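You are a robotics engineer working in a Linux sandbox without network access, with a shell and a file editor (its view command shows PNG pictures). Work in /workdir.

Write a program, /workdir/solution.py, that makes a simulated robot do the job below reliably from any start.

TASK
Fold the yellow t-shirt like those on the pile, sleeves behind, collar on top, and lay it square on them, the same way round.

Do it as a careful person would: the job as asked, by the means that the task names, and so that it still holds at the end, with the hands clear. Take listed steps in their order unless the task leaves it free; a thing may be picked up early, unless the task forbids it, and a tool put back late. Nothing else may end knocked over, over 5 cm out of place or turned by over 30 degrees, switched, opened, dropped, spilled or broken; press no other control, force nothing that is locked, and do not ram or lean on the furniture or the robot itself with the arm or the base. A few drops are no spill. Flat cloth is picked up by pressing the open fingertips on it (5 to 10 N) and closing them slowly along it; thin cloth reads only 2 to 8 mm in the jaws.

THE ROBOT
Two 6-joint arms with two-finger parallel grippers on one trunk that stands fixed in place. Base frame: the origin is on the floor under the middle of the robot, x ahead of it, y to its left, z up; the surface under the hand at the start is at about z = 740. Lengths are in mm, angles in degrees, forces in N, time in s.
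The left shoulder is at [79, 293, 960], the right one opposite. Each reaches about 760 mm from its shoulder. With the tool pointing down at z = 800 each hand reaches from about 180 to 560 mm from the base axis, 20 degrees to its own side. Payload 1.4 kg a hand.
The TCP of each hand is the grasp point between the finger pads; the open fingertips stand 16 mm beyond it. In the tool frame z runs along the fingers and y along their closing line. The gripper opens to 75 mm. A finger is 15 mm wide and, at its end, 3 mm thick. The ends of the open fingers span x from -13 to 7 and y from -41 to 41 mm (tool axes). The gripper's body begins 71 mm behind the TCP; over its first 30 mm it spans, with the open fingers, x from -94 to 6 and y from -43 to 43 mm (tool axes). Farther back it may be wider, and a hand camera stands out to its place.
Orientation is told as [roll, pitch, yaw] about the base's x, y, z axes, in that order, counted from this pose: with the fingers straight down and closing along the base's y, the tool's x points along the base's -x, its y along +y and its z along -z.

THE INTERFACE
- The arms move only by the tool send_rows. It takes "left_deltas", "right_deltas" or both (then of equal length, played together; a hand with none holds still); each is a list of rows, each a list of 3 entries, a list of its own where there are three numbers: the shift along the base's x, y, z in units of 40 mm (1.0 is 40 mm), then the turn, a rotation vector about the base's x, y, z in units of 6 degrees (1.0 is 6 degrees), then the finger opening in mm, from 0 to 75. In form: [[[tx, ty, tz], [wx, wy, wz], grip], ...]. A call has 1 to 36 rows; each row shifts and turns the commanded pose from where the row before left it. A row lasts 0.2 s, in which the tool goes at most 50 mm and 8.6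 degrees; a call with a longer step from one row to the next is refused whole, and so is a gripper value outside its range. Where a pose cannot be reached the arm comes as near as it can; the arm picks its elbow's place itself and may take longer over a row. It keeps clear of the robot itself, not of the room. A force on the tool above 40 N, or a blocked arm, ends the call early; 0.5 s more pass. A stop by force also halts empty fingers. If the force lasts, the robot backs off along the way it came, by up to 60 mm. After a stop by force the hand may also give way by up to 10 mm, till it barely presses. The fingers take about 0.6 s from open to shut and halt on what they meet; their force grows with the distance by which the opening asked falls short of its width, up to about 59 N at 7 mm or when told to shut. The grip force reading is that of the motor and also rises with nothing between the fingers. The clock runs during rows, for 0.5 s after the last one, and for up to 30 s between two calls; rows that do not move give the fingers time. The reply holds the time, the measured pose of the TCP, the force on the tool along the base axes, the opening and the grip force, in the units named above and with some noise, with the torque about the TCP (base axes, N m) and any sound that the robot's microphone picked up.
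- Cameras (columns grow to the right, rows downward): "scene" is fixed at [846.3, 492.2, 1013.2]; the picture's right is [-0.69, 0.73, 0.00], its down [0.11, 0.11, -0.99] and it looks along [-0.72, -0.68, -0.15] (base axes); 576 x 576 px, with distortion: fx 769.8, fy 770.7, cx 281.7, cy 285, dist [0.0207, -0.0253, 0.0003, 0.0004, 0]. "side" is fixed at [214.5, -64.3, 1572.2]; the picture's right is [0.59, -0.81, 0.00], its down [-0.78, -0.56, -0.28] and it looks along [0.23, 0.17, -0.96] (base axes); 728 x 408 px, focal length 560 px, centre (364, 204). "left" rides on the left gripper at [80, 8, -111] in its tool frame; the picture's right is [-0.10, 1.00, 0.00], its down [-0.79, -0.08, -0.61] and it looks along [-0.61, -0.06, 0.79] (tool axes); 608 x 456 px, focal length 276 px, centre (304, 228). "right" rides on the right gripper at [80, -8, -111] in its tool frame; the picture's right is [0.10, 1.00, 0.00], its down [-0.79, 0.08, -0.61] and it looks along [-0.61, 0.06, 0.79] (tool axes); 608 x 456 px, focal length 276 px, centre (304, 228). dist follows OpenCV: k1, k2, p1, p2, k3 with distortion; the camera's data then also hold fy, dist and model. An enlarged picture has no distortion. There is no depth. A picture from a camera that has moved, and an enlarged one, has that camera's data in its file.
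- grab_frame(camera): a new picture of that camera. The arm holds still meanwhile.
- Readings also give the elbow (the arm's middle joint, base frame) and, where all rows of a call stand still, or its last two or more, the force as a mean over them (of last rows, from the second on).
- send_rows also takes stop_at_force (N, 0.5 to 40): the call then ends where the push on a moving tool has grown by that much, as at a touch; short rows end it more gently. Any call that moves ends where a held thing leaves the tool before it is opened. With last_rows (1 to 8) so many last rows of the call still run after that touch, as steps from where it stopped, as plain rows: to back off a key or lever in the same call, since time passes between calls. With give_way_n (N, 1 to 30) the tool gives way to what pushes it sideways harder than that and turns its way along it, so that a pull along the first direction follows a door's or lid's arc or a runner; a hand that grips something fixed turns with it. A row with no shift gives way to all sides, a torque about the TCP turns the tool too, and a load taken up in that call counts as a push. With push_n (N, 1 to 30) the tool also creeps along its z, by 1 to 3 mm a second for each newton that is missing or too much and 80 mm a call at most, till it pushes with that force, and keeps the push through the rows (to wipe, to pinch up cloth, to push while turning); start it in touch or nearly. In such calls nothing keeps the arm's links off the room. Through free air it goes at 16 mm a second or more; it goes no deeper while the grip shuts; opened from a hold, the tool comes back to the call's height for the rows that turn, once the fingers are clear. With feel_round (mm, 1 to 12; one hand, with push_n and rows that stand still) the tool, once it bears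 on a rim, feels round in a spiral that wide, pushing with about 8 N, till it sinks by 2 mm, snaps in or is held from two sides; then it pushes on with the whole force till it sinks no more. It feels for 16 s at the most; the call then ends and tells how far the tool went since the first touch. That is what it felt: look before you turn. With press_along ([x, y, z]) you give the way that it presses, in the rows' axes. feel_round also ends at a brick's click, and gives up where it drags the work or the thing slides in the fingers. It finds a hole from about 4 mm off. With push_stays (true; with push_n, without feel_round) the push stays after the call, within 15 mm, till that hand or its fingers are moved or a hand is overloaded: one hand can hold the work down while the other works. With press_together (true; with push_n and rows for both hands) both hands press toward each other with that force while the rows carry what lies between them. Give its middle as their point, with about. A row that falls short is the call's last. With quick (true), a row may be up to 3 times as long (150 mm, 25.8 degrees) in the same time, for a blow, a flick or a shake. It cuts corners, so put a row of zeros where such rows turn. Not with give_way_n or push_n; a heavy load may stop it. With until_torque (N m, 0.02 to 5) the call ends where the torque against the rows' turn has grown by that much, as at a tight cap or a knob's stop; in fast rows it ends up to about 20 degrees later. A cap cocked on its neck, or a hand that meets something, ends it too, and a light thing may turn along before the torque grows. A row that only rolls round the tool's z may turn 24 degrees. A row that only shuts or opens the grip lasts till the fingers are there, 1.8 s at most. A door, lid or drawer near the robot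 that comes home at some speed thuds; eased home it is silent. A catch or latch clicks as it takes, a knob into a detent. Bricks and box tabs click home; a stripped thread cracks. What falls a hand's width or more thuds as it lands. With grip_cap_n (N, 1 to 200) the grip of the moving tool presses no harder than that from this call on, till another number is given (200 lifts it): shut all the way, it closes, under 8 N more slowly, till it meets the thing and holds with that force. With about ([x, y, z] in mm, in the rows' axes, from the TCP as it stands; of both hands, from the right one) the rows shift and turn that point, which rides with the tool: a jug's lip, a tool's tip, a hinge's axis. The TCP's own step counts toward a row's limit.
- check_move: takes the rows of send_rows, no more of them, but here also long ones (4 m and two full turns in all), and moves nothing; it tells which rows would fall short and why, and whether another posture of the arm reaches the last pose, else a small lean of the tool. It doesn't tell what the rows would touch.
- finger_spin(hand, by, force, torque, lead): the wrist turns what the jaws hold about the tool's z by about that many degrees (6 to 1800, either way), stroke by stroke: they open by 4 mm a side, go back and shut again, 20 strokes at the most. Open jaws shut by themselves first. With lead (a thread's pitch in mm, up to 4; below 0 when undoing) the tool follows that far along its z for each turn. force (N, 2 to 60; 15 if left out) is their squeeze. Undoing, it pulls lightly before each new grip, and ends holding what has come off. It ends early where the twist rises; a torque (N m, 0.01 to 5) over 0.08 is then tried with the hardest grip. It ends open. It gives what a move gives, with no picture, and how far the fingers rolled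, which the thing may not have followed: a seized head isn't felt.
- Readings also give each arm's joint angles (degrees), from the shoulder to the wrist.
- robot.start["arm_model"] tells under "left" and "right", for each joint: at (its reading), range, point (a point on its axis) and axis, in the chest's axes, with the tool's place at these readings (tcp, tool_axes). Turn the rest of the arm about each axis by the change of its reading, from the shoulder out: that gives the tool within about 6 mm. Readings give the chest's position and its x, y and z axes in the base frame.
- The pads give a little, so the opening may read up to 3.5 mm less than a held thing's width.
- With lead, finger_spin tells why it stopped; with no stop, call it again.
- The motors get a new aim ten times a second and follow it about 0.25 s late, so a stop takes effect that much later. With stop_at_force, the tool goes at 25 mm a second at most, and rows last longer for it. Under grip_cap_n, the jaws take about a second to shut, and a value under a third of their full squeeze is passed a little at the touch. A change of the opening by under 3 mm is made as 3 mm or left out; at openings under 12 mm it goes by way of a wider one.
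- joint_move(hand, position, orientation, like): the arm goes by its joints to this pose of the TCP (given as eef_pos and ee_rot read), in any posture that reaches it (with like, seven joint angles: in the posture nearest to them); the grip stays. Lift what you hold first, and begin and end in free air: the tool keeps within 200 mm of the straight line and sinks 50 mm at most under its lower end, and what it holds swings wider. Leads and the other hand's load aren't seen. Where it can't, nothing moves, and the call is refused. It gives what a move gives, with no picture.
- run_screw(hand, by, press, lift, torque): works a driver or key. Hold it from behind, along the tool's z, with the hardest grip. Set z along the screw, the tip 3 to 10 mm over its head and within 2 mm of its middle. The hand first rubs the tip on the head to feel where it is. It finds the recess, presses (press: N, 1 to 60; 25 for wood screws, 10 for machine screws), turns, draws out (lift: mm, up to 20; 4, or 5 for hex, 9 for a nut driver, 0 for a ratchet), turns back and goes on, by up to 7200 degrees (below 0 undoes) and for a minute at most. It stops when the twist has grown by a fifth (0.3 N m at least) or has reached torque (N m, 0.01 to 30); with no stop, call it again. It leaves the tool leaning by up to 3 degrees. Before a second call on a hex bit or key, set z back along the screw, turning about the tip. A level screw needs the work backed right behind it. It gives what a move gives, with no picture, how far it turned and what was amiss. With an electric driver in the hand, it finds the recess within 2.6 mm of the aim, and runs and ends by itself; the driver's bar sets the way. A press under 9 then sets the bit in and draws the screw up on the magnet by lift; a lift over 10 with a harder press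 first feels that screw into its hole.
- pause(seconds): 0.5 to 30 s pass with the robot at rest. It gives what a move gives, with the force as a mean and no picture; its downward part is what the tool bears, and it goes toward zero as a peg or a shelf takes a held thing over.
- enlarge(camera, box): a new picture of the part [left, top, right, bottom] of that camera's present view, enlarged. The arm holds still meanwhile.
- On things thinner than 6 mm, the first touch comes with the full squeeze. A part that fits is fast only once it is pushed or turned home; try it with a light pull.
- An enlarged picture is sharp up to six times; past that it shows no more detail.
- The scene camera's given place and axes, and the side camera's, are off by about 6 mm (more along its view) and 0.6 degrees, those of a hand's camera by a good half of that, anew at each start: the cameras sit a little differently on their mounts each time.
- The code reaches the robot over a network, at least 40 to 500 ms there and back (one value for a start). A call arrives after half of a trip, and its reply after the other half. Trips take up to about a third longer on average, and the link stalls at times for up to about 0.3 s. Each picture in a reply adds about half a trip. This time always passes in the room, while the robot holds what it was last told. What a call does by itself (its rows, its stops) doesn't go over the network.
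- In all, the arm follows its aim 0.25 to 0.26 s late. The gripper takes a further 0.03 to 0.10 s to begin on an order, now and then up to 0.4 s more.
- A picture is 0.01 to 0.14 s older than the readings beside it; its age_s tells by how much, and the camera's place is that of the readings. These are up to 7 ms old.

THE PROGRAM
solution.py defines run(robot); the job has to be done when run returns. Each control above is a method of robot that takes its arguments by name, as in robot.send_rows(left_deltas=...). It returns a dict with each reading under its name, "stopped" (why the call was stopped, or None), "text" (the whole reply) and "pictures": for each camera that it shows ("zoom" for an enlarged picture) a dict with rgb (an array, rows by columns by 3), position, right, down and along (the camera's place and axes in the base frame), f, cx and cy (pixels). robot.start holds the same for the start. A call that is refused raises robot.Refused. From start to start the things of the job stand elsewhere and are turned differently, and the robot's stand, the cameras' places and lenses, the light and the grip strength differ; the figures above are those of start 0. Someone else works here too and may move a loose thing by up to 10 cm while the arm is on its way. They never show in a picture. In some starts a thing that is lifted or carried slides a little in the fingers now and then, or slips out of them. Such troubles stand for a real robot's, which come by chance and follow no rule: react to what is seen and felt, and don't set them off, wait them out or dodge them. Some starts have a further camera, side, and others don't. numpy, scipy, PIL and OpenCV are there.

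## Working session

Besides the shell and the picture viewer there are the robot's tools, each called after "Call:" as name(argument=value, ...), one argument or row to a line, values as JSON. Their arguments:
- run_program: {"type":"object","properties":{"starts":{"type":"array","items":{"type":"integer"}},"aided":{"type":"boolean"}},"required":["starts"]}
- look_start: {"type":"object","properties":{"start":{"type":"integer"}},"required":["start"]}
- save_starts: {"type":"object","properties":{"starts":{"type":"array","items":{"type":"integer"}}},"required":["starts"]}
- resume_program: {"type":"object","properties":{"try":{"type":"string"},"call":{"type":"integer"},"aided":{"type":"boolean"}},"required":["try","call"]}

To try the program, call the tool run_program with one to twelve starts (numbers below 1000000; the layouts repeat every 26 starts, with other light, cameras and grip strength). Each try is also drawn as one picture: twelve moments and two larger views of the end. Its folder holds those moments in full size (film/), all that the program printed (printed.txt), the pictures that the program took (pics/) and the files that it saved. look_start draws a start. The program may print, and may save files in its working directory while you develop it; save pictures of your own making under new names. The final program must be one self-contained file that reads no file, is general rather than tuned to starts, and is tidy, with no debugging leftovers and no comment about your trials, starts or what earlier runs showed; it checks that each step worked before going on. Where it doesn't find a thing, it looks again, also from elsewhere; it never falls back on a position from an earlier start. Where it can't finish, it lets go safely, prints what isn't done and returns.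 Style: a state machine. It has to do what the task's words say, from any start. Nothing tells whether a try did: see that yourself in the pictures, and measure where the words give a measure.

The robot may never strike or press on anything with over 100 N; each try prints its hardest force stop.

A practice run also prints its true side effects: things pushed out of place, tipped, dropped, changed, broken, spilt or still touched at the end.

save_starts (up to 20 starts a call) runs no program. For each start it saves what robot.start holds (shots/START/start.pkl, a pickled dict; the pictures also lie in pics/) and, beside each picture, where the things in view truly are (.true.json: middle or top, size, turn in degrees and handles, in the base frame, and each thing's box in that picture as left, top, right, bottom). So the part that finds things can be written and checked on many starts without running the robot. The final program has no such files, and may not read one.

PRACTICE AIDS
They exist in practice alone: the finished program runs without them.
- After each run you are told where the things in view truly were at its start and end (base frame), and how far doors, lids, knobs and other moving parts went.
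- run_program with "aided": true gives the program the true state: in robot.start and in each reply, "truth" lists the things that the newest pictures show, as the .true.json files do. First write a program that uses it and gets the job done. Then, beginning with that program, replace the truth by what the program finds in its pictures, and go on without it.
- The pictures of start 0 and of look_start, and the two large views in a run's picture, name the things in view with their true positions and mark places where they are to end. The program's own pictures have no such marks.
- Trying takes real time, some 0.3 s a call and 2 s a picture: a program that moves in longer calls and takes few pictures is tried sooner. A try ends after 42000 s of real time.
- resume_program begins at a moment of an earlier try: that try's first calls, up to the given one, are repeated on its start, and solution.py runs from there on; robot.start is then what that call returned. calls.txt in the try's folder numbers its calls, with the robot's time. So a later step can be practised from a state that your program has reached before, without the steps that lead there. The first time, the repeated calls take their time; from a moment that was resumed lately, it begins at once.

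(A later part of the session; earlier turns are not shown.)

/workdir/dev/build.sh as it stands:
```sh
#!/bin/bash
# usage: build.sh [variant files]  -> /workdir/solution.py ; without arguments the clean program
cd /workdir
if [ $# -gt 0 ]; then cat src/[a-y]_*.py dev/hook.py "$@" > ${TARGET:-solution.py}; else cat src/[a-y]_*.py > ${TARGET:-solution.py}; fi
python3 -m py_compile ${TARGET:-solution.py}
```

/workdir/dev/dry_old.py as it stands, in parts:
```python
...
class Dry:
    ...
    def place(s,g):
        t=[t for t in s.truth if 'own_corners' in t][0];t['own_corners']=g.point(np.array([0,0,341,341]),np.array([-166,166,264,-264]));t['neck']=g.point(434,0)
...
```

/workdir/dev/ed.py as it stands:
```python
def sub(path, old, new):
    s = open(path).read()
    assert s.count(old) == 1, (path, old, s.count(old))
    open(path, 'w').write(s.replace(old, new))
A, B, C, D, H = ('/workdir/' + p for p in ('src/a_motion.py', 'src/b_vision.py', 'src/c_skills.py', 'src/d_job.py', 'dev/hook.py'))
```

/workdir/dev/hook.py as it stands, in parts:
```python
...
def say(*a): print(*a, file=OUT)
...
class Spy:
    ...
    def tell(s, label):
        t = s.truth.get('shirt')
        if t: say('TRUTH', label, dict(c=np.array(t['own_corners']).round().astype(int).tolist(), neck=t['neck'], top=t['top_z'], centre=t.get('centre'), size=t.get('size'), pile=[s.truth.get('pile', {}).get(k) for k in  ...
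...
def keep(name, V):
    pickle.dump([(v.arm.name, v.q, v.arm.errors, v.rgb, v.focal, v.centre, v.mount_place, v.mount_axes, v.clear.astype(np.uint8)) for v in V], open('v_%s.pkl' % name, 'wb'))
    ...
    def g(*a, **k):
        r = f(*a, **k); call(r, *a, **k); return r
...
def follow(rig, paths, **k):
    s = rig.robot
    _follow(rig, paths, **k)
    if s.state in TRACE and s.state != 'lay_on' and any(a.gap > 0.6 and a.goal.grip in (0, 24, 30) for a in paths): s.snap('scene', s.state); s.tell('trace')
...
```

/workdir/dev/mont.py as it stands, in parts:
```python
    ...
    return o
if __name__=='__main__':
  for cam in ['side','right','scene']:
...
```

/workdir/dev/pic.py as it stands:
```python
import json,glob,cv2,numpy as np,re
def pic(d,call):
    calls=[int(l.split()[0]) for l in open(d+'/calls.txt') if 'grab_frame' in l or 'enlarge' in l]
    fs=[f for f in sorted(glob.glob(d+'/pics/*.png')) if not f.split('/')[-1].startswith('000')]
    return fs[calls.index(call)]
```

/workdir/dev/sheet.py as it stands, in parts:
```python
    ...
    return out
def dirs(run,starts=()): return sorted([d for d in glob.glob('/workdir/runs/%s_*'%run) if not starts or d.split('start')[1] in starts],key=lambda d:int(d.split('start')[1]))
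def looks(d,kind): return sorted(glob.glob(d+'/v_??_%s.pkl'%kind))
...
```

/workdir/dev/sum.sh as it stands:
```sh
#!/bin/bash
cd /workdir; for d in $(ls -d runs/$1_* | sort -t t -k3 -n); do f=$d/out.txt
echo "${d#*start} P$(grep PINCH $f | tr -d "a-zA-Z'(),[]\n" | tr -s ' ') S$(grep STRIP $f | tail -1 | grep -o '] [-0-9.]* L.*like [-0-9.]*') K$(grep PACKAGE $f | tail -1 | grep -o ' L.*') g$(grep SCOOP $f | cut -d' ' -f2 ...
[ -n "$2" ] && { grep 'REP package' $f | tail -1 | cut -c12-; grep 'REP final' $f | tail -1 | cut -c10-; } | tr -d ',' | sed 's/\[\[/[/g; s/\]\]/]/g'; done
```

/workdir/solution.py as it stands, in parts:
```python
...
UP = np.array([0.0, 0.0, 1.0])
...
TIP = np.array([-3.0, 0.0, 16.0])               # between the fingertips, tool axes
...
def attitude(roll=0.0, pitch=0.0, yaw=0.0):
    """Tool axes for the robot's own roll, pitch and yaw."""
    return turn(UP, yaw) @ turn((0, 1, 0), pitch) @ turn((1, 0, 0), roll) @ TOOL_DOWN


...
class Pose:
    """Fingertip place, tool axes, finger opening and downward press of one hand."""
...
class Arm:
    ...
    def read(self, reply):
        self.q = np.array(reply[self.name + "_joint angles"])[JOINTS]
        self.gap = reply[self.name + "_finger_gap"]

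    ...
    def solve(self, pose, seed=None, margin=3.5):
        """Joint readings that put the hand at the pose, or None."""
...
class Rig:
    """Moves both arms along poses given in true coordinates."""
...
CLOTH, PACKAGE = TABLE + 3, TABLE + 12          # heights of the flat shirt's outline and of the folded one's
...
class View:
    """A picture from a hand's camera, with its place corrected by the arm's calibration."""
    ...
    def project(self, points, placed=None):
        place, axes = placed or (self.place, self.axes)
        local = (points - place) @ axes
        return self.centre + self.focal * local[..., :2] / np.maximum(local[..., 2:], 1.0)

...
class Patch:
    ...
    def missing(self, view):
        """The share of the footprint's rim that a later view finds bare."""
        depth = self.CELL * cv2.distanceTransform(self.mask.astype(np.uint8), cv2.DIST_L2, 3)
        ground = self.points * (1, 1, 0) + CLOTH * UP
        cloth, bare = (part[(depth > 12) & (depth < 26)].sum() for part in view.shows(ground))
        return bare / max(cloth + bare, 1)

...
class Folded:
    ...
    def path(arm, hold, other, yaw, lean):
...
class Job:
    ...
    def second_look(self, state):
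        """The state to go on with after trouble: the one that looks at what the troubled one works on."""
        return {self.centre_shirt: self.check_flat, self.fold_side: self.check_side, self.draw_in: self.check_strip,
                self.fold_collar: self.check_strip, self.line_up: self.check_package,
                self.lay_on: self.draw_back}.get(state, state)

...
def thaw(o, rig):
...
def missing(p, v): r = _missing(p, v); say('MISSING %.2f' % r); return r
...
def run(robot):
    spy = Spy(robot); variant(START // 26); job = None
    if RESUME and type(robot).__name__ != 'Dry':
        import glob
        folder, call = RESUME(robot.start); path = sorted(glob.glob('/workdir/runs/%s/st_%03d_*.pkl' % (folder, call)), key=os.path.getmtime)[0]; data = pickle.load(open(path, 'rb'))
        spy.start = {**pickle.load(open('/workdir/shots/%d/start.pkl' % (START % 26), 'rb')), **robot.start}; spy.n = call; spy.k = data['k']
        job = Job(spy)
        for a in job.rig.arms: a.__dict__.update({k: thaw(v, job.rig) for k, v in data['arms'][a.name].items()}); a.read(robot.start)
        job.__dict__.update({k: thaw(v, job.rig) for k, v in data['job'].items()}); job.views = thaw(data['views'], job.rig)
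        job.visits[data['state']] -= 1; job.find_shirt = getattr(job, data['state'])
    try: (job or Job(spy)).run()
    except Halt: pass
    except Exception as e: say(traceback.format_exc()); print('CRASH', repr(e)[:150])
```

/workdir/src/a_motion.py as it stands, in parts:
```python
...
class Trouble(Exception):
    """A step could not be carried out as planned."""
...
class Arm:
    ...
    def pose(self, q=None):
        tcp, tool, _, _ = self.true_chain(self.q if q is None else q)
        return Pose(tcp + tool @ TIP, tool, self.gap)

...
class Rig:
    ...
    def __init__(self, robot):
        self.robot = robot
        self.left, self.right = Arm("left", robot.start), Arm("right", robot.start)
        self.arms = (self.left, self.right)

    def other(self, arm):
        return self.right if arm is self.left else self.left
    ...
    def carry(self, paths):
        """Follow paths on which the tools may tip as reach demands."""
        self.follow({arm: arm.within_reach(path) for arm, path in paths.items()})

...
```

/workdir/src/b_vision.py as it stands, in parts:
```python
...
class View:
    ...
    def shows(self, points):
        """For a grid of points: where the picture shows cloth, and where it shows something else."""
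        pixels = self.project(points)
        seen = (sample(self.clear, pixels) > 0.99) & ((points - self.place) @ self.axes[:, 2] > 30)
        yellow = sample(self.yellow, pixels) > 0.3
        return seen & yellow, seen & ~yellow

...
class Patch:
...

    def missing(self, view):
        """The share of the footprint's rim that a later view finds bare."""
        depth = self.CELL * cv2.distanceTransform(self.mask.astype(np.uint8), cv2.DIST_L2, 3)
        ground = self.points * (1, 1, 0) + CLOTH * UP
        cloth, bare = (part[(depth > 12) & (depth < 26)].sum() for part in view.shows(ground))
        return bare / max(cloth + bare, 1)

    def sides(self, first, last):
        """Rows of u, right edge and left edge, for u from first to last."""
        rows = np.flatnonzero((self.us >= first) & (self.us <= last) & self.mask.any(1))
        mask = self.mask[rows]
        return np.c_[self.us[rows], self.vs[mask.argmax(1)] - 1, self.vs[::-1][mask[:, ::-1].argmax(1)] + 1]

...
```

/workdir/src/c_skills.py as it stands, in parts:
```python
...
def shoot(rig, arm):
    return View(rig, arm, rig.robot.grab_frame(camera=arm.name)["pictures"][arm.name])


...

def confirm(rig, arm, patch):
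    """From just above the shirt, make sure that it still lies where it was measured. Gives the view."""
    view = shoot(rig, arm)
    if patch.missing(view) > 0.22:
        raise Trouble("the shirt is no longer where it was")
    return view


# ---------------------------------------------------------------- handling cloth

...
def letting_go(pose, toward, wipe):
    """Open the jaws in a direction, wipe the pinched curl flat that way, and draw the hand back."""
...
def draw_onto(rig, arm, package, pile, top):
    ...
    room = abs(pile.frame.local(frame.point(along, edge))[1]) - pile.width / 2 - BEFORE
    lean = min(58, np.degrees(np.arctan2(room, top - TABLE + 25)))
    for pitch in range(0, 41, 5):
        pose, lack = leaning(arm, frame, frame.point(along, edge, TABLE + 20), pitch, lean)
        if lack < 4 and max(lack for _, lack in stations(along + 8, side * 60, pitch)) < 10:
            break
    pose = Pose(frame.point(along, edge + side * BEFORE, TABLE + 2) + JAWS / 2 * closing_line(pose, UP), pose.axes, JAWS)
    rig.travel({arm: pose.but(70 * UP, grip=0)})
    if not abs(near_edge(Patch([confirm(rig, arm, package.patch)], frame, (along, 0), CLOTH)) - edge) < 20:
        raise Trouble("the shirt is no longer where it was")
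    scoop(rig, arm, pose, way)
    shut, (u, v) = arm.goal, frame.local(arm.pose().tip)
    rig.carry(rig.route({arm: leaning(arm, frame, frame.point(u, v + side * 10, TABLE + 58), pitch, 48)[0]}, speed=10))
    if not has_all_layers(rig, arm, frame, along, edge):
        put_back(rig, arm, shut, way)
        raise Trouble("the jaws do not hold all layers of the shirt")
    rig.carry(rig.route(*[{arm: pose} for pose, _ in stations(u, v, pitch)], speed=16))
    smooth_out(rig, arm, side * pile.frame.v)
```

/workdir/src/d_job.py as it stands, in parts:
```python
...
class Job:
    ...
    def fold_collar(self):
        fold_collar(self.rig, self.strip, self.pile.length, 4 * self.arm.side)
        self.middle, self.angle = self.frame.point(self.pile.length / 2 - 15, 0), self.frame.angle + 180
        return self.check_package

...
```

Call:
run_program(
  starts=[2758,2761,2762,2765,2767,2772,2773,2774,2775,2777,2778,2781],
  aided=true,
)

```text
start 2758: the program ran to its end; ended at 282 s after 243 calls; force stops 0; side effects: none; picture: runs/040_start2758/film.png
truly, at the start (base frame, mm): yellow t-shirt middle [498.0, 139.0, 742.0], its own corners (two of the hem, then the upper outer ends) [[315.0, -81.0, 742.0], [232.0, 242.0, 742.0], [546.0, 412.0, 743.0], [672.0, -77.0, 743.0]], the middle of its top edge [694.0, 190.0, 742.0], 100% lying open
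truly, at the end (base frame, mm): yellow t-shirt middle [527.0, -367.0, 816.0], its own corners (two of the hem, then the upper outer ends) [[616.0, -329.0, 812.0], [607.0, -411.0, 816.0], [533.0, -323.0, 813.0], [551.0, -421.0, 822.0]], the middle of its top edge [609.0, -384.0, 804.0], 27% lying open; folded yellow t-shirt middle [540.0, -360.0, 792.0], turned -93.0 degrees; folded yellow t-shirt middle [544.0, -368.0, 771.0], turned -91.0 degrees; folded yellow t-shirt middle [549.0, -365.0, 750.0], turned -94.0 degrees
The shirt lies folded on the pile.

start 2761: the program ran to its end; ended at 261 s after 231 calls; force stops 0; side effects: none; picture: runs/040_start2761/film.png
truly, at the start (base frame, mm): yellow t-shirt middle [464.0, 90.0, 742.0], its own corners (two of the hem, then the upper outer ends) [[223.0, -62.0, 742.0], [243.0, 270.0, 742.0], [594.0, 335.0, 743.0], [563.0, -169.0, 743.0]], the middle of its top edge [666.0, 78.0, 742.0], 100% lying open; folded yellow t-shirt middle [368.0, -347.0, 792.0], turned -96.0 degrees; folded yellow t-shirt middle [370.0, -358.0, 771.0], turned -95.0 degrees; folded yellow t-shirt middle [376.0, -354.0, 750.0], turned -98.0 degrees
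truly, at the end (base frame, mm): yellow t-shirt middle [357.0, -350.0, 816.0], its own corners (two of the hem, then the upper outer ends) [[457.0, -312.0, 812.0], [444.0, -399.0, 819.0], [380.0, -317.0, 809.0], [369.0, -413.0, 816.0]], the middle of its top edge [461.0, -360.0, 815.0], 27% lying open; folded yellow t-shirt middle [368.0, -347.0, 792.0], turned -96.0 degrees; folded yellow t-shirt middle [370.0, -358.0, 771.0], turned -95.0 degrees; folded yellow t-shirt middle [376.0, -354.0, 750.0], turned -98.0 degrees
The shirt lies folded on the pile.

start 2762: the program ran to its end; ended at 346 s after 250 calls; force stops 0; side effects: none; picture: runs/040_start2762/film.png
truly, at the start (base frame, mm): yellow t-shirt middle [476.0, 107.0, 742.0], its own corners (two of the hem, then the upper outer ends) [[298.0, -117.0, 742.0], [208.0, 204.0, 742.0], [517.0, 381.0, 743.0], [655.0, -105.0, 743.0]], the middle of its top edge [671.0, 162.0, 742.0], 100% lying open; folded yellow t-shirt middle [318.0, -292.0, 792.0], turned -79.0 degrees; folded yellow t-shirt middle [325.0, -293.0, 771.0], turned -78.0 degrees; folded yellow t-shirt middle [329.0, -286.0, 750.0], turned -81.0 degrees
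truly, at the end (base frame, mm): yellow t-shirt middle [309.0, -296.0, 816.0], its own corners (two of the hem, then the upper outer ends) [[391.0, -241.0, 815.0], [407.0, -317.0, 815.0], [334.0, -286.0, 808.0], [348.0, -344.0, 820.0]], the middle of its top edge [412.0, -287.0, 805.0], 26% lying open; folded yellow t-shirt middle [318.0, -292.0, 792.0], turned -79.0 degrees; folded yellow t-shirt middle [325.0, -293.0, 771.0], turned -78.0 degrees; folded yellow t-shirt middle [329.0, -286.0, 750.0], turned -81.0 degrees
The shirt lies folded on the pile.

start 2765: the program ran to its end; ended at 308 s after 251 calls; force stops 0; side effects: none; picture: runs/040_start2765/film.png
truly, at the start (base frame, mm): yellow t-shirt middle [453.0, 81.0, 742.0], its own corners (two of the hem, then the upper outer ends) [[289.0, -152.0, 742.0], [179.0, 163.0, 742.0], [479.0, 357.0, 743.0], [644.0, -120.0, 743.0]], the middle of its top edge [644.0, 148.0, 742.0], 100% lying open; folded yellow t-shirt middle [415.0, -348.0, 792.0], turned -107.0 degrees; folded yellow t-shirt middle [415.0, -359.0, 771.0], turned -106.0 degrees; folded yellow t-shirt middle [422.0, -353.0, 750.0], turned -108.0 degrees
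truly, at the end (base frame, mm): yellow t-shirt middle [405.0, -337.0, 815.0], its own corners (two of the hem, then the upper outer ends) [[499.0, -326.0, 812.0], [468.0, -408.0, 815.0], [436.0, -289.0, 812.0], [392.0, -340.0, 811.0]], the middle of its top edge [512.0, -381.0, 804.0], 28% lying open; folded yellow t-shirt middle [414.0, -349.0, 792.0], turned -106.0 degrees; folded yellow t-shirt middle [415.0, -359.0, 771.0], turned -106.0 degrees; folded yellow t-shirt middle [422.0, -353.0, 750.0], turned -108.0 degrees
The shirt lies folded on the pile.

start 2767: the program ran to its end; ended at 329 s after 231 calls; force stops 0; side effects: none; picture: runs/040_start2767/film.png
truly, at the start (base frame, mm): yellow t-shirt middle [465.0, 112.0, 742.0], its own corners (two of the hem, then the upper outer ends) [[192.0, 28.0, 742.0], [298.0, 344.0, 742.0], [654.0, 315.0, 743.0], [493.0, -164.0, 743.0]], the middle of its top edge [657.0, 48.0, 742.0], 100% lying open; folded yellow t-shirt middle [384.0, -370.0, 792.0], turned -81.0 degrees; folded yellow t-shirt middle [390.0, -371.0, 771.0], turned -79.0 degrees; folded yellow t-shirt middle [395.0, -364.0, 750.0], turned -82.0 degrees
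truly, at the end (base frame, mm): yellow t-shirt middle [375.0, -374.0, 815.0], its own corners (two of the hem, then the upper outer ends) [[465.0, -330.0, 812.0], [469.0, -401.0, 812.0], [410.0, -387.0, 807.0], [376.0, -382.0, 807.0]], the middle of its top edge [480.0, -348.0, 810.0], 28% lying open; folded yellow t-shirt middle [384.0, -370.0, 792.0], turned -80.0 degrees; folded yellow t-shirt middle [390.0, -371.0, 771.0], turned -79.0 degrees; folded yellow t-shirt middle [395.0, -364.0, 750.0], turned -82.0 degrees
The shirt lies folded on the pile.

start 2772: the program ran to its end; ended at 301 s after 250 calls; force stops 0; side effects: none; picture: runs/040_start2772/film.png
truly, at the start (base frame, mm): yellow t-shirt middle [520.0, 83.0, 742.0], its own corners (two of the hem, then the upper outer ends) [[281.0, -73.0, 742.0], [297.0, 260.0, 742.0], [646.0, 329.0, 743.0], [623.0, -175.0, 743.0]], the middle of its top edge [723.0, 73.0, 742.0], 100% lying open; folded yellow t-shirt middle [421.0, -392.0, 792.0], turned -121.0 degrees; folded yellow t-shirt middle [418.0, -396.0, 771.0], turned -120.0 degrees; folded yellow t-shirt middle [426.0, -394.0, 750.0], turned -122.0 degrees
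truly, at the end (base frame, mm): yellow t-shirt middle [401.0, -387.0, 816.0], its own corners (two of the hem, then the upper outer ends) [[493.0, -393.0, 811.0], [462.0, -455.0, 817.0], [412.0, -369.0, 807.0], [405.0, -436.0, 819.0]], the middle of its top edge [491.0, -440.0, 804.0], 27% lying open; folded yellow t-shirt middle [421.0, -393.0, 792.0], turned -121.0 degrees; folded yellow t-shirt middle [418.0, -396.0, 771.0], turned -120.0 degrees; folded yellow t-shirt middle [426.0, -394.0, 750.0], turned -122.0 degrees
The shirt lies folded on the pile.

start 2773: the program ran to its end; ended at 185 s after 177 calls; force stops 0; side effects: none; picture: runs/040_start2773/film.png
truly, at the start (base frame, mm): yellow t-shirt middle [503.0, 83.0, 742.0], its own corners (two of the hem, then the upper outer ends) [[287.0, -103.0, 742.0], [258.0, 229.0, 742.0], [596.0, 344.0, 743.0], [639.0, -159.0, 743.0]], the middle of its top edge [705.0, 100.0, 742.0], 100% lying open; folded yellow t-shirt middle [433.0, -355.0, 792.0], turned -112.0 degrees; folded yellow t-shirt middle [432.0, -362.0, 771.0], turned -111.0 degrees; folded yellow t-shirt middle [439.0, -357.0, 750.0], turned -114.0 degrees
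truly, at the end (base frame, mm): yellow t-shirt middle [479.0, 5.0, 747.0], its own corners (two of the hem, then the upper outer ends) [[267.0, -36.0, 754.0], [256.0, 34.0, 759.0], [569.0, -60.0, 764.0], [581.0, 75.0, 752.0]], the middle of its top edge [682.0, 17.0, 742.0], 52% lying open; folded yellow t-shirt middle [433.0, -355.0, 792.0], turned -112.0 degrees; folded yellow t-shirt middle [432.0, -362.0, 771.0], turned -111.0 degrees; folded yellow t-shirt middle [439.0, -357.0, 750.0], turned -114.0 degrees
Trouble in fold_collar: the shirt is no longer where it was
Trouble in fold_collar: the shirt is no longer where it was
Trouble in fold_collar: the shirt is no longer where it was
Not done: the shirt is not folded.

start 2774: the program ran to its end; ended at 354 s after 250 calls; force stops 0; side effects: none; picture: runs/040_start2774/film.png
truly, at the start (base frame, mm): yellow t-shirt middle [536.0, 106.0, 742.0], its own corners (two of the hem, then the upper outer ends) [[315.0, -74.0, 742.0], [295.0, 258.0, 742.0], [636.0, 364.0, 743.0], [666.0, -139.0, 743.0]], the middle of its top edge [738.0, 118.0, 742.0], 100% lying open; folded yellow t-shirt middle [435.0, -304.0, 792.0], turned -106.0 degrees; folded yellow t-shirt middle [435.0, -315.0, 771.0], turned -105.0 degrees; folded yellow t-shirt middle [442.0, -309.0, 750.0], turned -108.0 degrees
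truly, at the end (base frame, mm): yellow t-shirt middle [416.0, -306.0, 816.0], its own corners (two of the hem, then the upper outer ends) [[507.0, -298.0, 814.0], [495.0, -357.0, 816.0], [434.0, -272.0, 811.0], [426.0, -370.0, 820.0]], the middle of its top edge [520.0, -339.0, 804.0], 27% lying open; folded yellow t-shirt middle [435.0, -304.0, 792.0], turned -106.0 degrees; folded yellow t-shirt middle [435.0, -315.0, 771.0], turned -105.0 degrees; folded yellow t-shirt middle [442.0, -309.0, 750.0], turned -108.0 degrees
The shirt lies folded on the pile.

start 2775: the program ran to its end; ended at 344 s after 229 calls; force stops 0; side effects: none; picture: runs/040_start2775/film.png
truly, at the start (base frame, mm): yellow t-shirt middle [496.0, -42.0, 742.0], its own corners (two of the hem, then the upper outer ends) [[243.0, -173.0, 742.0], [291.0, 156.0, 742.0], [646.0, 191.0, 743.0], [573.0, -308.0, 743.0]], the middle of its top edge [697.0, -71.0, 742.0], 100% lying open; folded yellow t-shirt middle [491.0, -580.0, 792.0], turned -74.0 degrees; folded yellow t-shirt middle [497.0, -584.0, 771.0], turned -73.0 degrees; folded yellow t-shirt middle [501.0, -575.0, 750.0], turned -76.0 degrees
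truly, at the end (base frame, mm): yellow t-shirt middle [476.0, -594.0, 815.0], its own corners (two of the hem, then the upper outer ends) [[528.0, -523.0, 812.0], [545.0, -608.0, 821.0], [512.0, -551.0, 807.0], [519.0, -638.0, 816.0]], the middle of its top edge [575.0, -562.0, 804.0], 28% lying open; folded yellow t-shirt middle [491.0, -580.0, 792.0], turned -74.0 degrees; folded yellow t-shirt middle [497.0, -584.0, 771.0], turned -73.0 degrees; folded yellow t-shirt middle [501.0, -575.0, 750.0], turned -76.0 degrees
The shirt lies folded on the pile.

start 2777: the program ran to its end; ended at 294 s after 235 calls; force stops 0; side effects: none; picture: runs/040_start2777/film.png
truly, at the start (base frame, mm): yellow t-shirt middle [533.0, -136.0, 742.0], its own corners (two of the hem, then the upper outer ends) [[299.0, -299.0, 742.0], [305.0, 34.0, 742.0], [651.0, 114.0, 742.0], [644.0, -390.0, 743.0]], the middle of its top edge [736.0, -140.0, 742.0], 100% lying open; folded yellow t-shirt middle [405.0, -557.0, 792.0], turned -96.0 degrees; folded yellow t-shirt middle [408.0, -568.0, 771.0], turned -95.0 degrees; folded yellow t-shirt middle [414.0, -564.0, 750.0], turned -98.0 degrees
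truly, at the end (base frame, mm): yellow t-shirt middle [390.0, -542.0, 815.0], its own corners (two of the hem, then the upper outer ends) [[482.0, -503.0, 812.0], [472.0, -590.0, 820.0], [408.0, -511.0, 813.0], [387.0, -530.0, 815.0]], the middle of its top edge [494.0, -558.0, 806.0], 28% lying open; folded yellow t-shirt middle [404.0, -563.0, 792.0], turned -93.0 degrees; folded yellow t-shirt middle [408.0, -568.0, 771.0], turned -95.0 degrees; folded yellow t-shirt middle [414.0, -564.0, 750.0], turned -98.0 degrees
The shirt lies folded on the pile.

start 2778: the program ran to its end; ended at 378 s after 261 calls; force stops 0; side effects: none; picture: runs/040_start2778/film.png
truly, at the start (base frame, mm): yellow t-shirt middle [418.0, 44.0, 742.0], its own corners (two of the hem, then the upper outer ends) [[196.0, -136.0, 742.0], [178.0, 197.0, 742.0], [519.0, 302.0, 743.0], [547.0, -202.0, 743.0]], the middle of its top edge [621.0, 55.0, 742.0], 100% lying open; folded yellow t-shirt middle [481.0, -470.0, 792.0], turned -107.0 degrees; folded yellow t-shirt middle [482.0, -481.0, 771.0], turned -106.0 degrees; folded yellow t-shirt middle [488.0, -475.0, 750.0], turned -108.0 degrees
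truly, at the end (base frame, mm): yellow t-shirt middle [464.0, -471.0, 817.0], its own corners (two of the hem, then the upper outer ends) [[553.0, -451.0, 812.0], [519.0, -530.0, 814.0], [503.0, -434.0, 813.0], [467.0, -531.0, 821.0]], the middle of its top edge [560.0, -513.0, 804.0], 27% lying open; folded yellow t-shirt middle [481.0, -470.0, 792.0], turned -107.0 degrees; folded yellow t-shirt middle [482.0, -481.0, 771.0], turned -106.0 degrees; folded yellow t-shirt middle [488.0, -475.0, 750.0], turned -108.0 degrees
The shirt lies folded on the pile.

start 2781: the program ran to its end; ended at 317 s after 254 calls; force stops 0; side effects: none; picture: runs/040_start2781/film.png
truly, at the start (base frame, mm): yellow t-shirt middle [540.0, 103.0, 742.0], its own corners (two of the hem, then the upper outer ends) [[302.0, -53.0, 742.0], [316.0, 279.0, 742.0], [666.0, 350.0, 743.0], [644.0, -154.0, 743.0]], the middle of its top edge [743.0, 94.0, 742.0], 100% lying open; folded yellow t-shirt middle [492.0, -352.0, 792.0], turned -91.0 degrees; folded yellow t-shirt middle [497.0, -359.0, 771.0], turned -90.0 degrees; folded yellow t-shirt middle [501.0, -355.0, 750.0], turned -93.0 degrees
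truly, at the end (base frame, mm): yellow t-shirt middle [475.0, -362.0, 815.0], its own corners (two of the hem, then the upper outer ends) [[566.0, -314.0, 812.0], [568.0, -392.0, 810.0], [480.0, -316.0, 811.0], [514.0, -401.0, 821.0]], the middle of its top edge [578.0, -377.0, 806.0], 27% lying open; folded yellow t-shirt middle [492.0, -352.0, 792.0], turned -91.0 degrees; folded yellow t-shirt middle [497.0, -359.0, 771.0], turned -90.0 degrees; folded yellow t-shirt middle [501.0, -355.0, 750.0], turned -93.0 degrees
The shirt lies folded on the pile.
```

```bash
cd /workdir; R=$(ls -d runs/* | tail -1 | cut -c6-8); echo $R; dev/sum.sh $R 1 | cut -c1-220; for d in runs/${R}_*; do echo ${d#*start} $(grep MISSING $d/out.txt | cut -d' ' -f2 | sort | tail -1) $(grep MARK $d/out.txt); done; python3 dev/fin.py $R inspect:-1
```

```text
040
2758 P 2.5 2.9 2.2 3.6 2.9 2.9 S] 1.9 L 438 W 188 neck 5 like 2.0 K L 221 W 190 neck -4 like 1.0 g6.8 [-0 0] 2 O [-1 -0 7 3]
 hem [76 33] [77 -44] slv [-6 34] [20 -60] neck [113 -21] c [-7 -10] top 777
 hem [76 30] [69 -52] slv [-7 34] [13 -64] neck [70 -25] c [-12 -11] top 843 pile [1 -3] -1
2761 P 2.4 3.1 3.0 3.8 3.0 3.3 S] 0.4 L 435 W 182 neck -10 like 2.4 K L 206 W 182 neck 6 like -0.8 g7.2 [0 0] -0 O [-1 1 7 13]
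 hem [83 41] [80 -37] slv [5 43] [11 -54] neck [96 6] c [-9 1] top 780
 hem [85 54] [82 -34] slv [9 40] [10 -57] neck [95 7] c [-10 4] top 845 pile [1 9] 1
2762 P 2.0 2.8 2.6 3.4 2.4 2.6 S] -1.1 L 441 W 178 neck 5 like 2.9 K L 209 W 182 neck -20 like 0.4 g8.4 [-1 2] -0 O [-3 -1 1 7]
 hem [71 33] [77 -37] slv [13 9] [17 -54] neck [95 -10] c [-12 -1] top 776
 hem [80 46] [83 -32] slv [17 11] [20 -48] neck [93 -3] c [-10 6] top 841 pile [0 8] 1
2765 P 1.9 2.3 2.3 4.8 2.3 2.5 S] 1.4 L 439 W 176 neck 5 like 2.8 K L 218 W 190 neck 0 like 0.3 g6.3 [-2 1] -0 O [-5 3 4 14]
 hem [74 23] [69 -52] slv [-2 46] [-24 -15] neck [104 -23] c [-13 -12] top 771
 hem [64 36] [57 -51] slv [-7 55] [-35 -6] neck [92 -13] c [-23 0] top 839 pile [-11 -9] -0
2767 P 2.2 3.0 3.0 2.7 3.2 3.0 S] 3.2 L 441 W 178 neck -9 like 2.9 K L 212 W 182 neck -5 like -0.5 g6.5 [-0 -0] -0 O [-3 2 11 3]
 hem [83 10] [72 -46] slv [17 -27] [-12 -19] neck [101 -5] c [-11 -7] top 778
 hem [80 24] [71 -47] slv [16 -23] [-17 -12] neck [91 3] c [-17 -4] top 840 pile [-7 -2] -0
2772 P 2.2 4.9 2.3 3.1 2.7 3.1 S] 0.3 L 444 W 178 neck 0 like 2.6 K L 219 W 190 neck 0 like 0.8 g7.6 [-3 0] 2 O [5 -6 3 7]
 hem [62 27] [65 -34] slv [-19 12] [4 -50] neck [96 -10] c [-21 -11] top 775
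 hem [52 33] [57 -37] slv [-30 12] [-2 -49] neck [74 -9] c [-31 -9] top 842 pile [-10 -4] -0
2773 P 2.5 2.5 3.1 2.9 S] 3.2 L 440 W 166 neck -1 like 1.7 K g 
2774 P 2.2 3.6 2.9 3.6 2.6 2.6 S] 1.1 L 442 W 172 neck 2 like 2.3 K L 213 W 184 neck -1 like 1.8 g8.4 [-2 1] -0 O [5 -4 2 4]
 hem [81 26] [84 -28] slv [3 33] [20 -60] neck [107 -7] c [-6 -3] top 775
 hem [72 29] [77 -31] slv [-6 33] [14 -63] neck [96 -7] c [-13 -5] top 840 pile [4 3] 0
2775 P 1.9 3.0 3.0 3.0 3.0 3.0 S] 0.9 L 444 W 182 neck -1 like 2.7 K L 236 W 192 neck 6 like 1.8 g8.1 [1 4] 4 O [3 -3 19 7]
 hem [51 37] [40 -38] slv [29 27] [3 -55] neck [103 -1] c [-22 -2] top 776
 hem [40 44] [29 -42] slv [16 22] [-5 -63] neck [72 -8] c [-32 -7] top 842 pile [-13 1] -2
2777 P 2.3 2.3 2.5 3.0 2.5 3.0 S] 0.6 L 444 W 186 neck 4 like 2.7 K L 218 W 190 neck -1 like 1.4 g6.8 [-0 3] 0 O [3 -4 0 20]
 hem [65 41] [62 -31] slv [-5 37] [-27 18] neck [92 -5] c [-21 5] top 782
 hem [64 64] [62 -24] slv [-9 49] [-28 28] neck [81 10] c [-24 17] top 837 pile [-8 -3] 2
2778 P 2.4 2.7 3.5 3.2 2.2 3.5 S] 0.7 L 439 W 178 neck -1 like 2.7 K L 222 W 186 neck -3 like 2.1 g7.8 [-1 -1] 1 O [1 -4 3 7]
 hem [56 53] [56 -15] slv [-2 68] [3 -36] neck [97 14] c [-22 13] top 771
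 hem [66 65] [60 -21] slv [13 64] [11 -39] neck [93 8] c [-11 16] top 847 pile [4 23] 2
2781 P 2.2 3.6 3.1 3.4 3.4 1.7 S] 2.9 L 434 W 178 neck 11 like 2.5 K L 199 W 176 neck -13 like -0.6 g8.4 [-0 -0] 0 O [5 -4 13 1]
 hem [92 34] [100 -28] slv [6 39] [41 -44] neck [103 -20] c [4 -5] top 776
 hem [84 44] [88 -34] slv [-2 40] [34 -45] neck [98 -19] c [-6 -7] top 846 pile [11 4] 0
2758 0.04 MARK [7.8 -16.2 27.0]
2761 0.06 MARK [-0.6 -5.5 24.6]
2762 0.11 MARK [5.0 -8.3 29.7]
2765 0.02 MARK [9.6 -5.7 26.4]
2767 0.10 MARK [2.6 -3.0 29.9]
2772 0.01 MARK [-0.1 -7.6 30.2]
2773 0.33
2774 0.09 MARK [-2.8 -10.5 30.1]
2775 0.07 MARK [11.7 -12.3 30.8]
2777 0.08 MARK [1.8 7.2 26.8]
2778 0.02 MARK [3.4 -10.9 29.3]
2781 0.04 MARK [-2.8 -23.3 30.3]
```

View /workdir/dev/v.jpg

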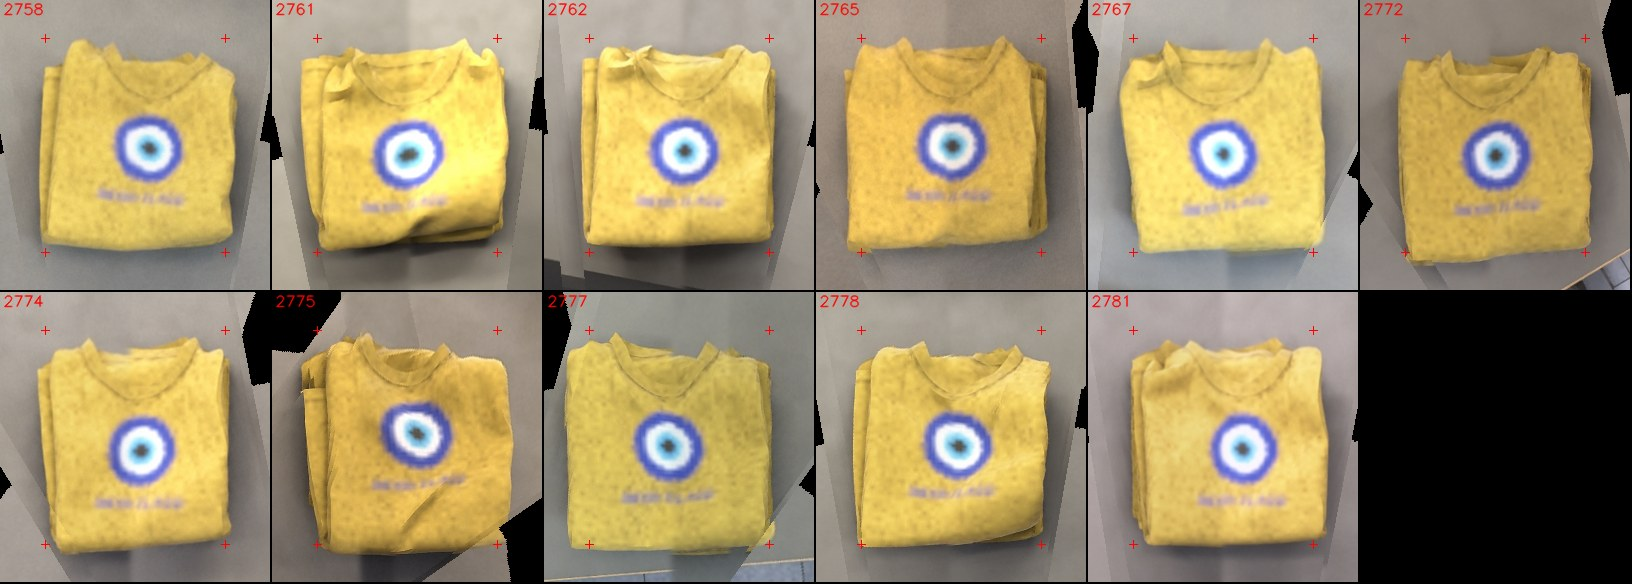

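```bash
cd /workdir; cat > dev/conf.py <<'EOF'
"""rebuild the views of all confirm calls of a run: conf.py RUN [least missing to show]"""
import sys; sys.path.insert(0,'/workdir/dev')
from pic import *
import os,pickle
os.makedirs('/tmp/w/000_start1',exist_ok=True); os.chdir('/tmp/w/000_start1')
exec(open('/workdir/solution.py').read())
def confirms(run):
  for d in sorted(glob.glob('/workdir/runs/%s_*'%run)):
    n=int(d.split('start')[1]); last={}; k=0
    for l in open(d+'/out.txt'):
        if l.startswith('STATE'): state,c=l.split()[1],int(l.split()[3])
        if ' send_' in l:
            call=int(l.split()[0][1:]); k=0
            for h,a,b in re.findall(r' ([lr]) \[([^\]]*)\] \[([^\]]*)\]',l): last[h]=[float(w) for w in (a+' '+b).split()]
        if l.startswith('MISSING') and state!='draw_back':
            k+=1; f=pic(d,call+k); j=json.load(open(f.replace('.png','.json')))
            data=pickle.load(open(d+'/st_%03d_%s.pkl'%(c,state),'rb'))
            class R: start=pickle.load(open('/workdir/shots/%d/start.pkl'%(n%26),'rb'))
            rig=Rig(R)
            for a in rig.arms:
                a.__dict__.update({k: thaw(v, rig) for k, v in data['arms'][a.name].items()}); x=last[a.name[0]]
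                e=a.errors; a.errors=np.zeros(15); T=attitude(*x[3:]); q=a.solve(Pose(np.array(x[:3])+T@TIP,T,0),a.zero,0); a.errors=e
                if q is not None: a.q=q
            K=thaw(data['job']['strip' if state=='fold_collar' else 'package'],rig); a=rig.left if 'left' in f else rig.right
            yield n,state,K,View(rig,a,dict(rgb=cv2.imread(f)[...,::-1].copy(),**j))
if __name__=='__main__':
    ims=[];seen=set()
    for n,state,K,v in confirms(sys.argv[1]):
        m=K.patch.missing(v)
        if m>float(sys.argv[2]) and (n,state,v.arm.name) not in seen:
            seen.add((n,state,v.arm.name)); im=v.rgb[...,::-1].copy(); print(n,state,v.arm.name,'%.2f'%m)
            cs=cv2.findContours(K.patch.mask.astype(np.uint8),0,1)[0][0][:,0]
            for p in v.project(K.patch.points[cs[:,1],cs[:,0]]*(1,1,0)+CLOTH*UP): cv2.circle(im,tuple(int(t) for t in np.clip(p,-9,999)),1,(0,0,255))
            im[v.clear<.5]//=2; im[cv2.Canny(np.uint8(v.yellow>.3)*255,50,100)>0]=(255,0,0); ims.append(cv2.resize(im,None,fx=.7,fy=.7))
    cv2.imwrite('/workdir/dev/v2.jpg',np.hstack(ims[:4]))
EOF
python3 dev/conf.py 040 0.09
```

```text
2762 lay_on right 0.11
2767 lay_on right 0.10
2773 fold_collar right 0.28
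```

View /workdir/dev/v2.jpg

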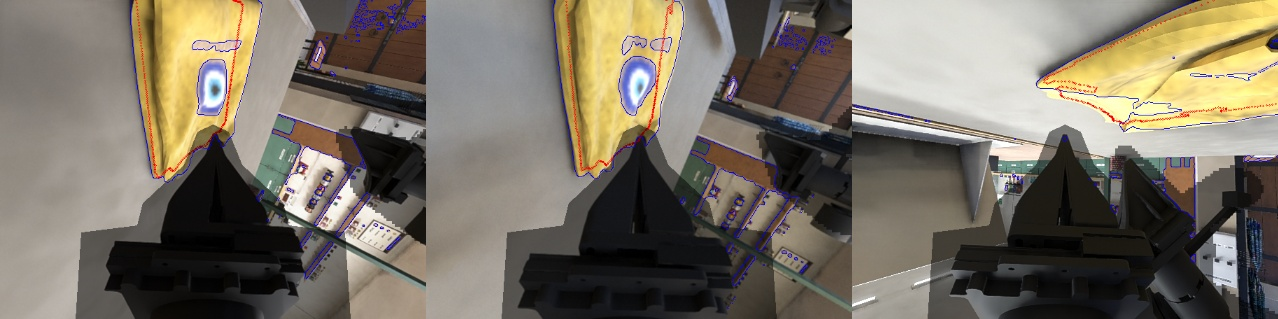

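```bash
cd /workdir && python3 - <<'EOF'
exec(open('/workdir/dev/ed.py').read())
s = open(B).read()
a, b = s.index('    def missing(self, view):'), s.index('    def sides(self, first, last):')
s = s[:a] + '''    def missing(self, view):
        """The share of the footprint's rim that a later view finds bare. Print and glare amid cloth do not count."""
        depth = self.CELL * cv2.distanceTransform(self.mask.astype(np.uint8), cv2.DIST_L2, 3)
        cloth, other = view.shows(self.points * (1, 1, 0) + CLOTH * UP)
        rim, covered = (depth > 12) & (depth < 26) & (cloth | other), (cloth & self.mask).astype(np.uint8)
        if covered.any():
            cv2.fillConvexPoly(covered, cv2.convexHull(cv2.findNonZero(covered)), 1)
        return (rim & (covered == 0)).sum() / max(rim.sum(), 1)

''' + s[b:]
open(B, 'w').write(s)
s = open(C).read()
a, b = s.index('def confirm(rig, arm, patch):'), s.index('# ---------------------------------------------------------------- handling cloth')
s = s[:a] + '''def doubt(rig, patch):
    """Ask for a new look at a shirt that seems to have moved, unless such a look has found it at this very place."""
    middle = patch.points[patch.mask].mean(0)
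    if rig.doubted is None or np.linalg.norm(middle - rig.doubted) > 10:
        rig.doubted = middle
        raise Trouble("the shirt does not seem to be where it was")


def confirm(rig, arm, patch):
    """From just above the shirt, make sure that it still lies where it was measured. Gives the view."""
    view = shoot(rig, arm)
    if patch.missing(view) > 0.18:
        doubt(rig, patch)
    return view


''' + s[b:]
open(C, 'w').write(s)
sub(C, '''CLOTH)) - edge) < 20:
        raise Trouble("the shirt is no longer where it was")''', '''CLOTH)) - edge) < 20:
        doubt(rig, package.patch)''')
sub(C, 'raise Trouble("the shirt is no longer where it was")', 'raise Trouble("the shirt does not seem to be where it was")')
sub(A, '''        self.arms = (self.left, self.right)
''', '''        self.arms = (self.left, self.right)
        self.doubted = None             # where the shirt was last thought to have moved from
''')
sub(D, 'self.pile.length, 4 *', 'self.pile.length, 6 *')
EOF
dev/build.sh dev/v0.py; python3 dev/conf.py 040 0.02; for d in runs/03[46]_* runs/040_*; do python3 - $d <<'EOF'
import sys,re
T=open(sys.argv[1]+'/out.txt').read().split('\n'); nums=lambda l:[float(w) for w in re.findall(r'-?\d+\.?\d*',l)]
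i=[i for i,l in enumerate(T) if l.startswith('NOTE lag')]; g=lambda k:[nums(l) for l in T if l.startswith(k)]
if i and g('REP final') and 'practice' not in ''.join(T):
    R,F,K=g('REP package')[-1],g('REP final')[-1],g('PACKAGE')[-1]
    print(sys.argv[1][-4:],'pitch %3d L %d was %d drop %3d hemgap %d neckv %d | pile dv %d du %d'%(nums(T[i[0]-1])[6],K[3],R[8]-R[10],F[8]-F[10]-R[8]+R[10],R[8]-(R[0]+R[2])/2,R[9]-R[11],F[11]-F[14],F[10]-F[13]))
EOF
done | sort -k9 -n
```

```text
2664 pitch  -1 L 243 was 133 drop -48 hemgap 79 neckv 2 | pile dv 0 du -7
2758 pitch -13 L 221 was 120 drop -38 hemgap 36 neckv -11 | pile dv -8 du -13
2676 pitch  -1 L 240 was 130 drop -22 hemgap 65 neckv 1 | pile dv -3 du -15
2775 pitch -39 L 236 was 125 drop -21 hemgap 57 neckv 1 | pile dv -8 du -19
2778 pitch -11 L 222 was 119 drop -15 hemgap 41 neckv 1 | pile dv -7 du -15
2772 pitch   1 L 219 was 117 drop -12 hemgap 32 neckv 1 | pile dv -5 du -21
2671 pitch -40 L 223 was 117 drop  -9 hemgap 44 neckv 10 | pile dv -7 du -18
2777 pitch  -6 L 218 was 113 drop  -8 hemgap 28 neckv -10 | pile dv 20 du -16
2656 pitch   0 L 227 was 117 drop  -6 hemgap 43 neckv -8 | pile dv 4 du -11
2660 pitch   0 L 223 was 118 drop  -4 hemgap 40 neckv 4 | pile dv -4 du -14
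2662 pitch   0 L 231 was 123 drop  -4 hemgap 47 neckv -7 | pile dv -1 du -10
2667 pitch   0 L 224 was 120 drop  -4 hemgap 49 neckv 14 | pile dv 4 du -13
2762 pitch   0 L 209 was 107 drop  -4 hemgap 21 neckv -9 | pile dv -2 du -10
2767 pitch   1 L 212 was 112 drop  -4 hemgap 23 neckv 2 | pile dv -2 du -10
2774 pitch  -1 L 213 was 113 drop  -4 hemgap 24 neckv -4 | pile dv -8 du -17
2653 pitch  -1 L 218 was 116 drop  -2 hemgap 35 neckv 9 | pile dv 6 du -13
2765 pitch   2 L 218 was 117 drop  -2 hemgap 32 neckv -11 | pile dv 9 du -12
2761 pitch   0 L 206 was 105 drop   0 hemgap 14 neckv 5 | pile dv -5 du -11
2781 pitch  -5 L 199 was 99 drop   5 hemgap 7 neckv -15 | pile dv -11 du -17Traceback (most recent call last):
  File "/workdir/dev/conf.py", line 35, in <module>
    cv2.imwrite('/workdir/dev/v2.jpg',np.hstack(ims[:4]))
                                      ~~~~~~~~~^^^^^^^^^
    return _nx.concatenate(arrs, 1, dtype=dtype, casting=casting)
           ~~~~~~~~~~~~~~~^^^^^^^^^^^^^^^^^^^^^^^^^^^^^^^^^^^^^^^
ValueError: need at least one array to concatenate
```

```bash
cd /workdir && rm -rf runs/036_*/{v_*,st_*} runs/03[79]_* && cat > dev/v9.py <<'EOF'
STOP = lambda job, name: name == 'line_up'
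_over = carry_over
def carry_over(rig, paths, toward, wipes):
    s = rig.robot
    if s.state != 'fold_collar': return _over(rig, paths, toward, wipes)
    p = s.start['pictures']['scene']; d = np.array([440, 0, 820]) - p['position']; z = d @ p['along']
    x, y, h = p['cx'] + p['f'] * (d @ p['right']) / z, p['cy'] + p['f'] * (d @ p['down']) / z, p['f'] * 125 / z
    H, W = p['rgb'].shape[:2]; box = [int(max(x - 1.5 * h, 0)), int(max(y - h, 0)), int(min(x + 1.5 * h, W)), int(min(y + h, H))]
    cuts = (0, 8, 11, 14, 17, 22)
    for a, b in zip(cuts, cuts[1:]):
        rig.follow({arm: path[a:b] for arm, path in paths.items()})
        try: cv2.imwrite('s_%02d.jpg' % b, s.enlarge(camera='scene', box=box)['pictures']['zoom']['rgb'][..., ::-1])
        except Exception as e: say('ZOOM', e)
        if b in (14, 17): keep('held%d' % b, [shoot(rig, arm) for arm in rig.arms])
        s.tell('trace %d' % b); say('TIPS', b, *[arm.pose().tip for arm in rig.arms], rig.left.gap, rig.right.gap)
    rig.carry({arm: letting_go(arm.goal, toward, wipes[arm]) for arm in paths})
EOF
dev/build.sh dev/v9.py; python3 -c "
for n in (2782,2784,2786,2787,2790,2794,2797,2799,2801,2806,2807,2820): print(n%26, end=' ')"
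```

```text
0 2 4 5 8 12 15 17 19 24 25 12 
```

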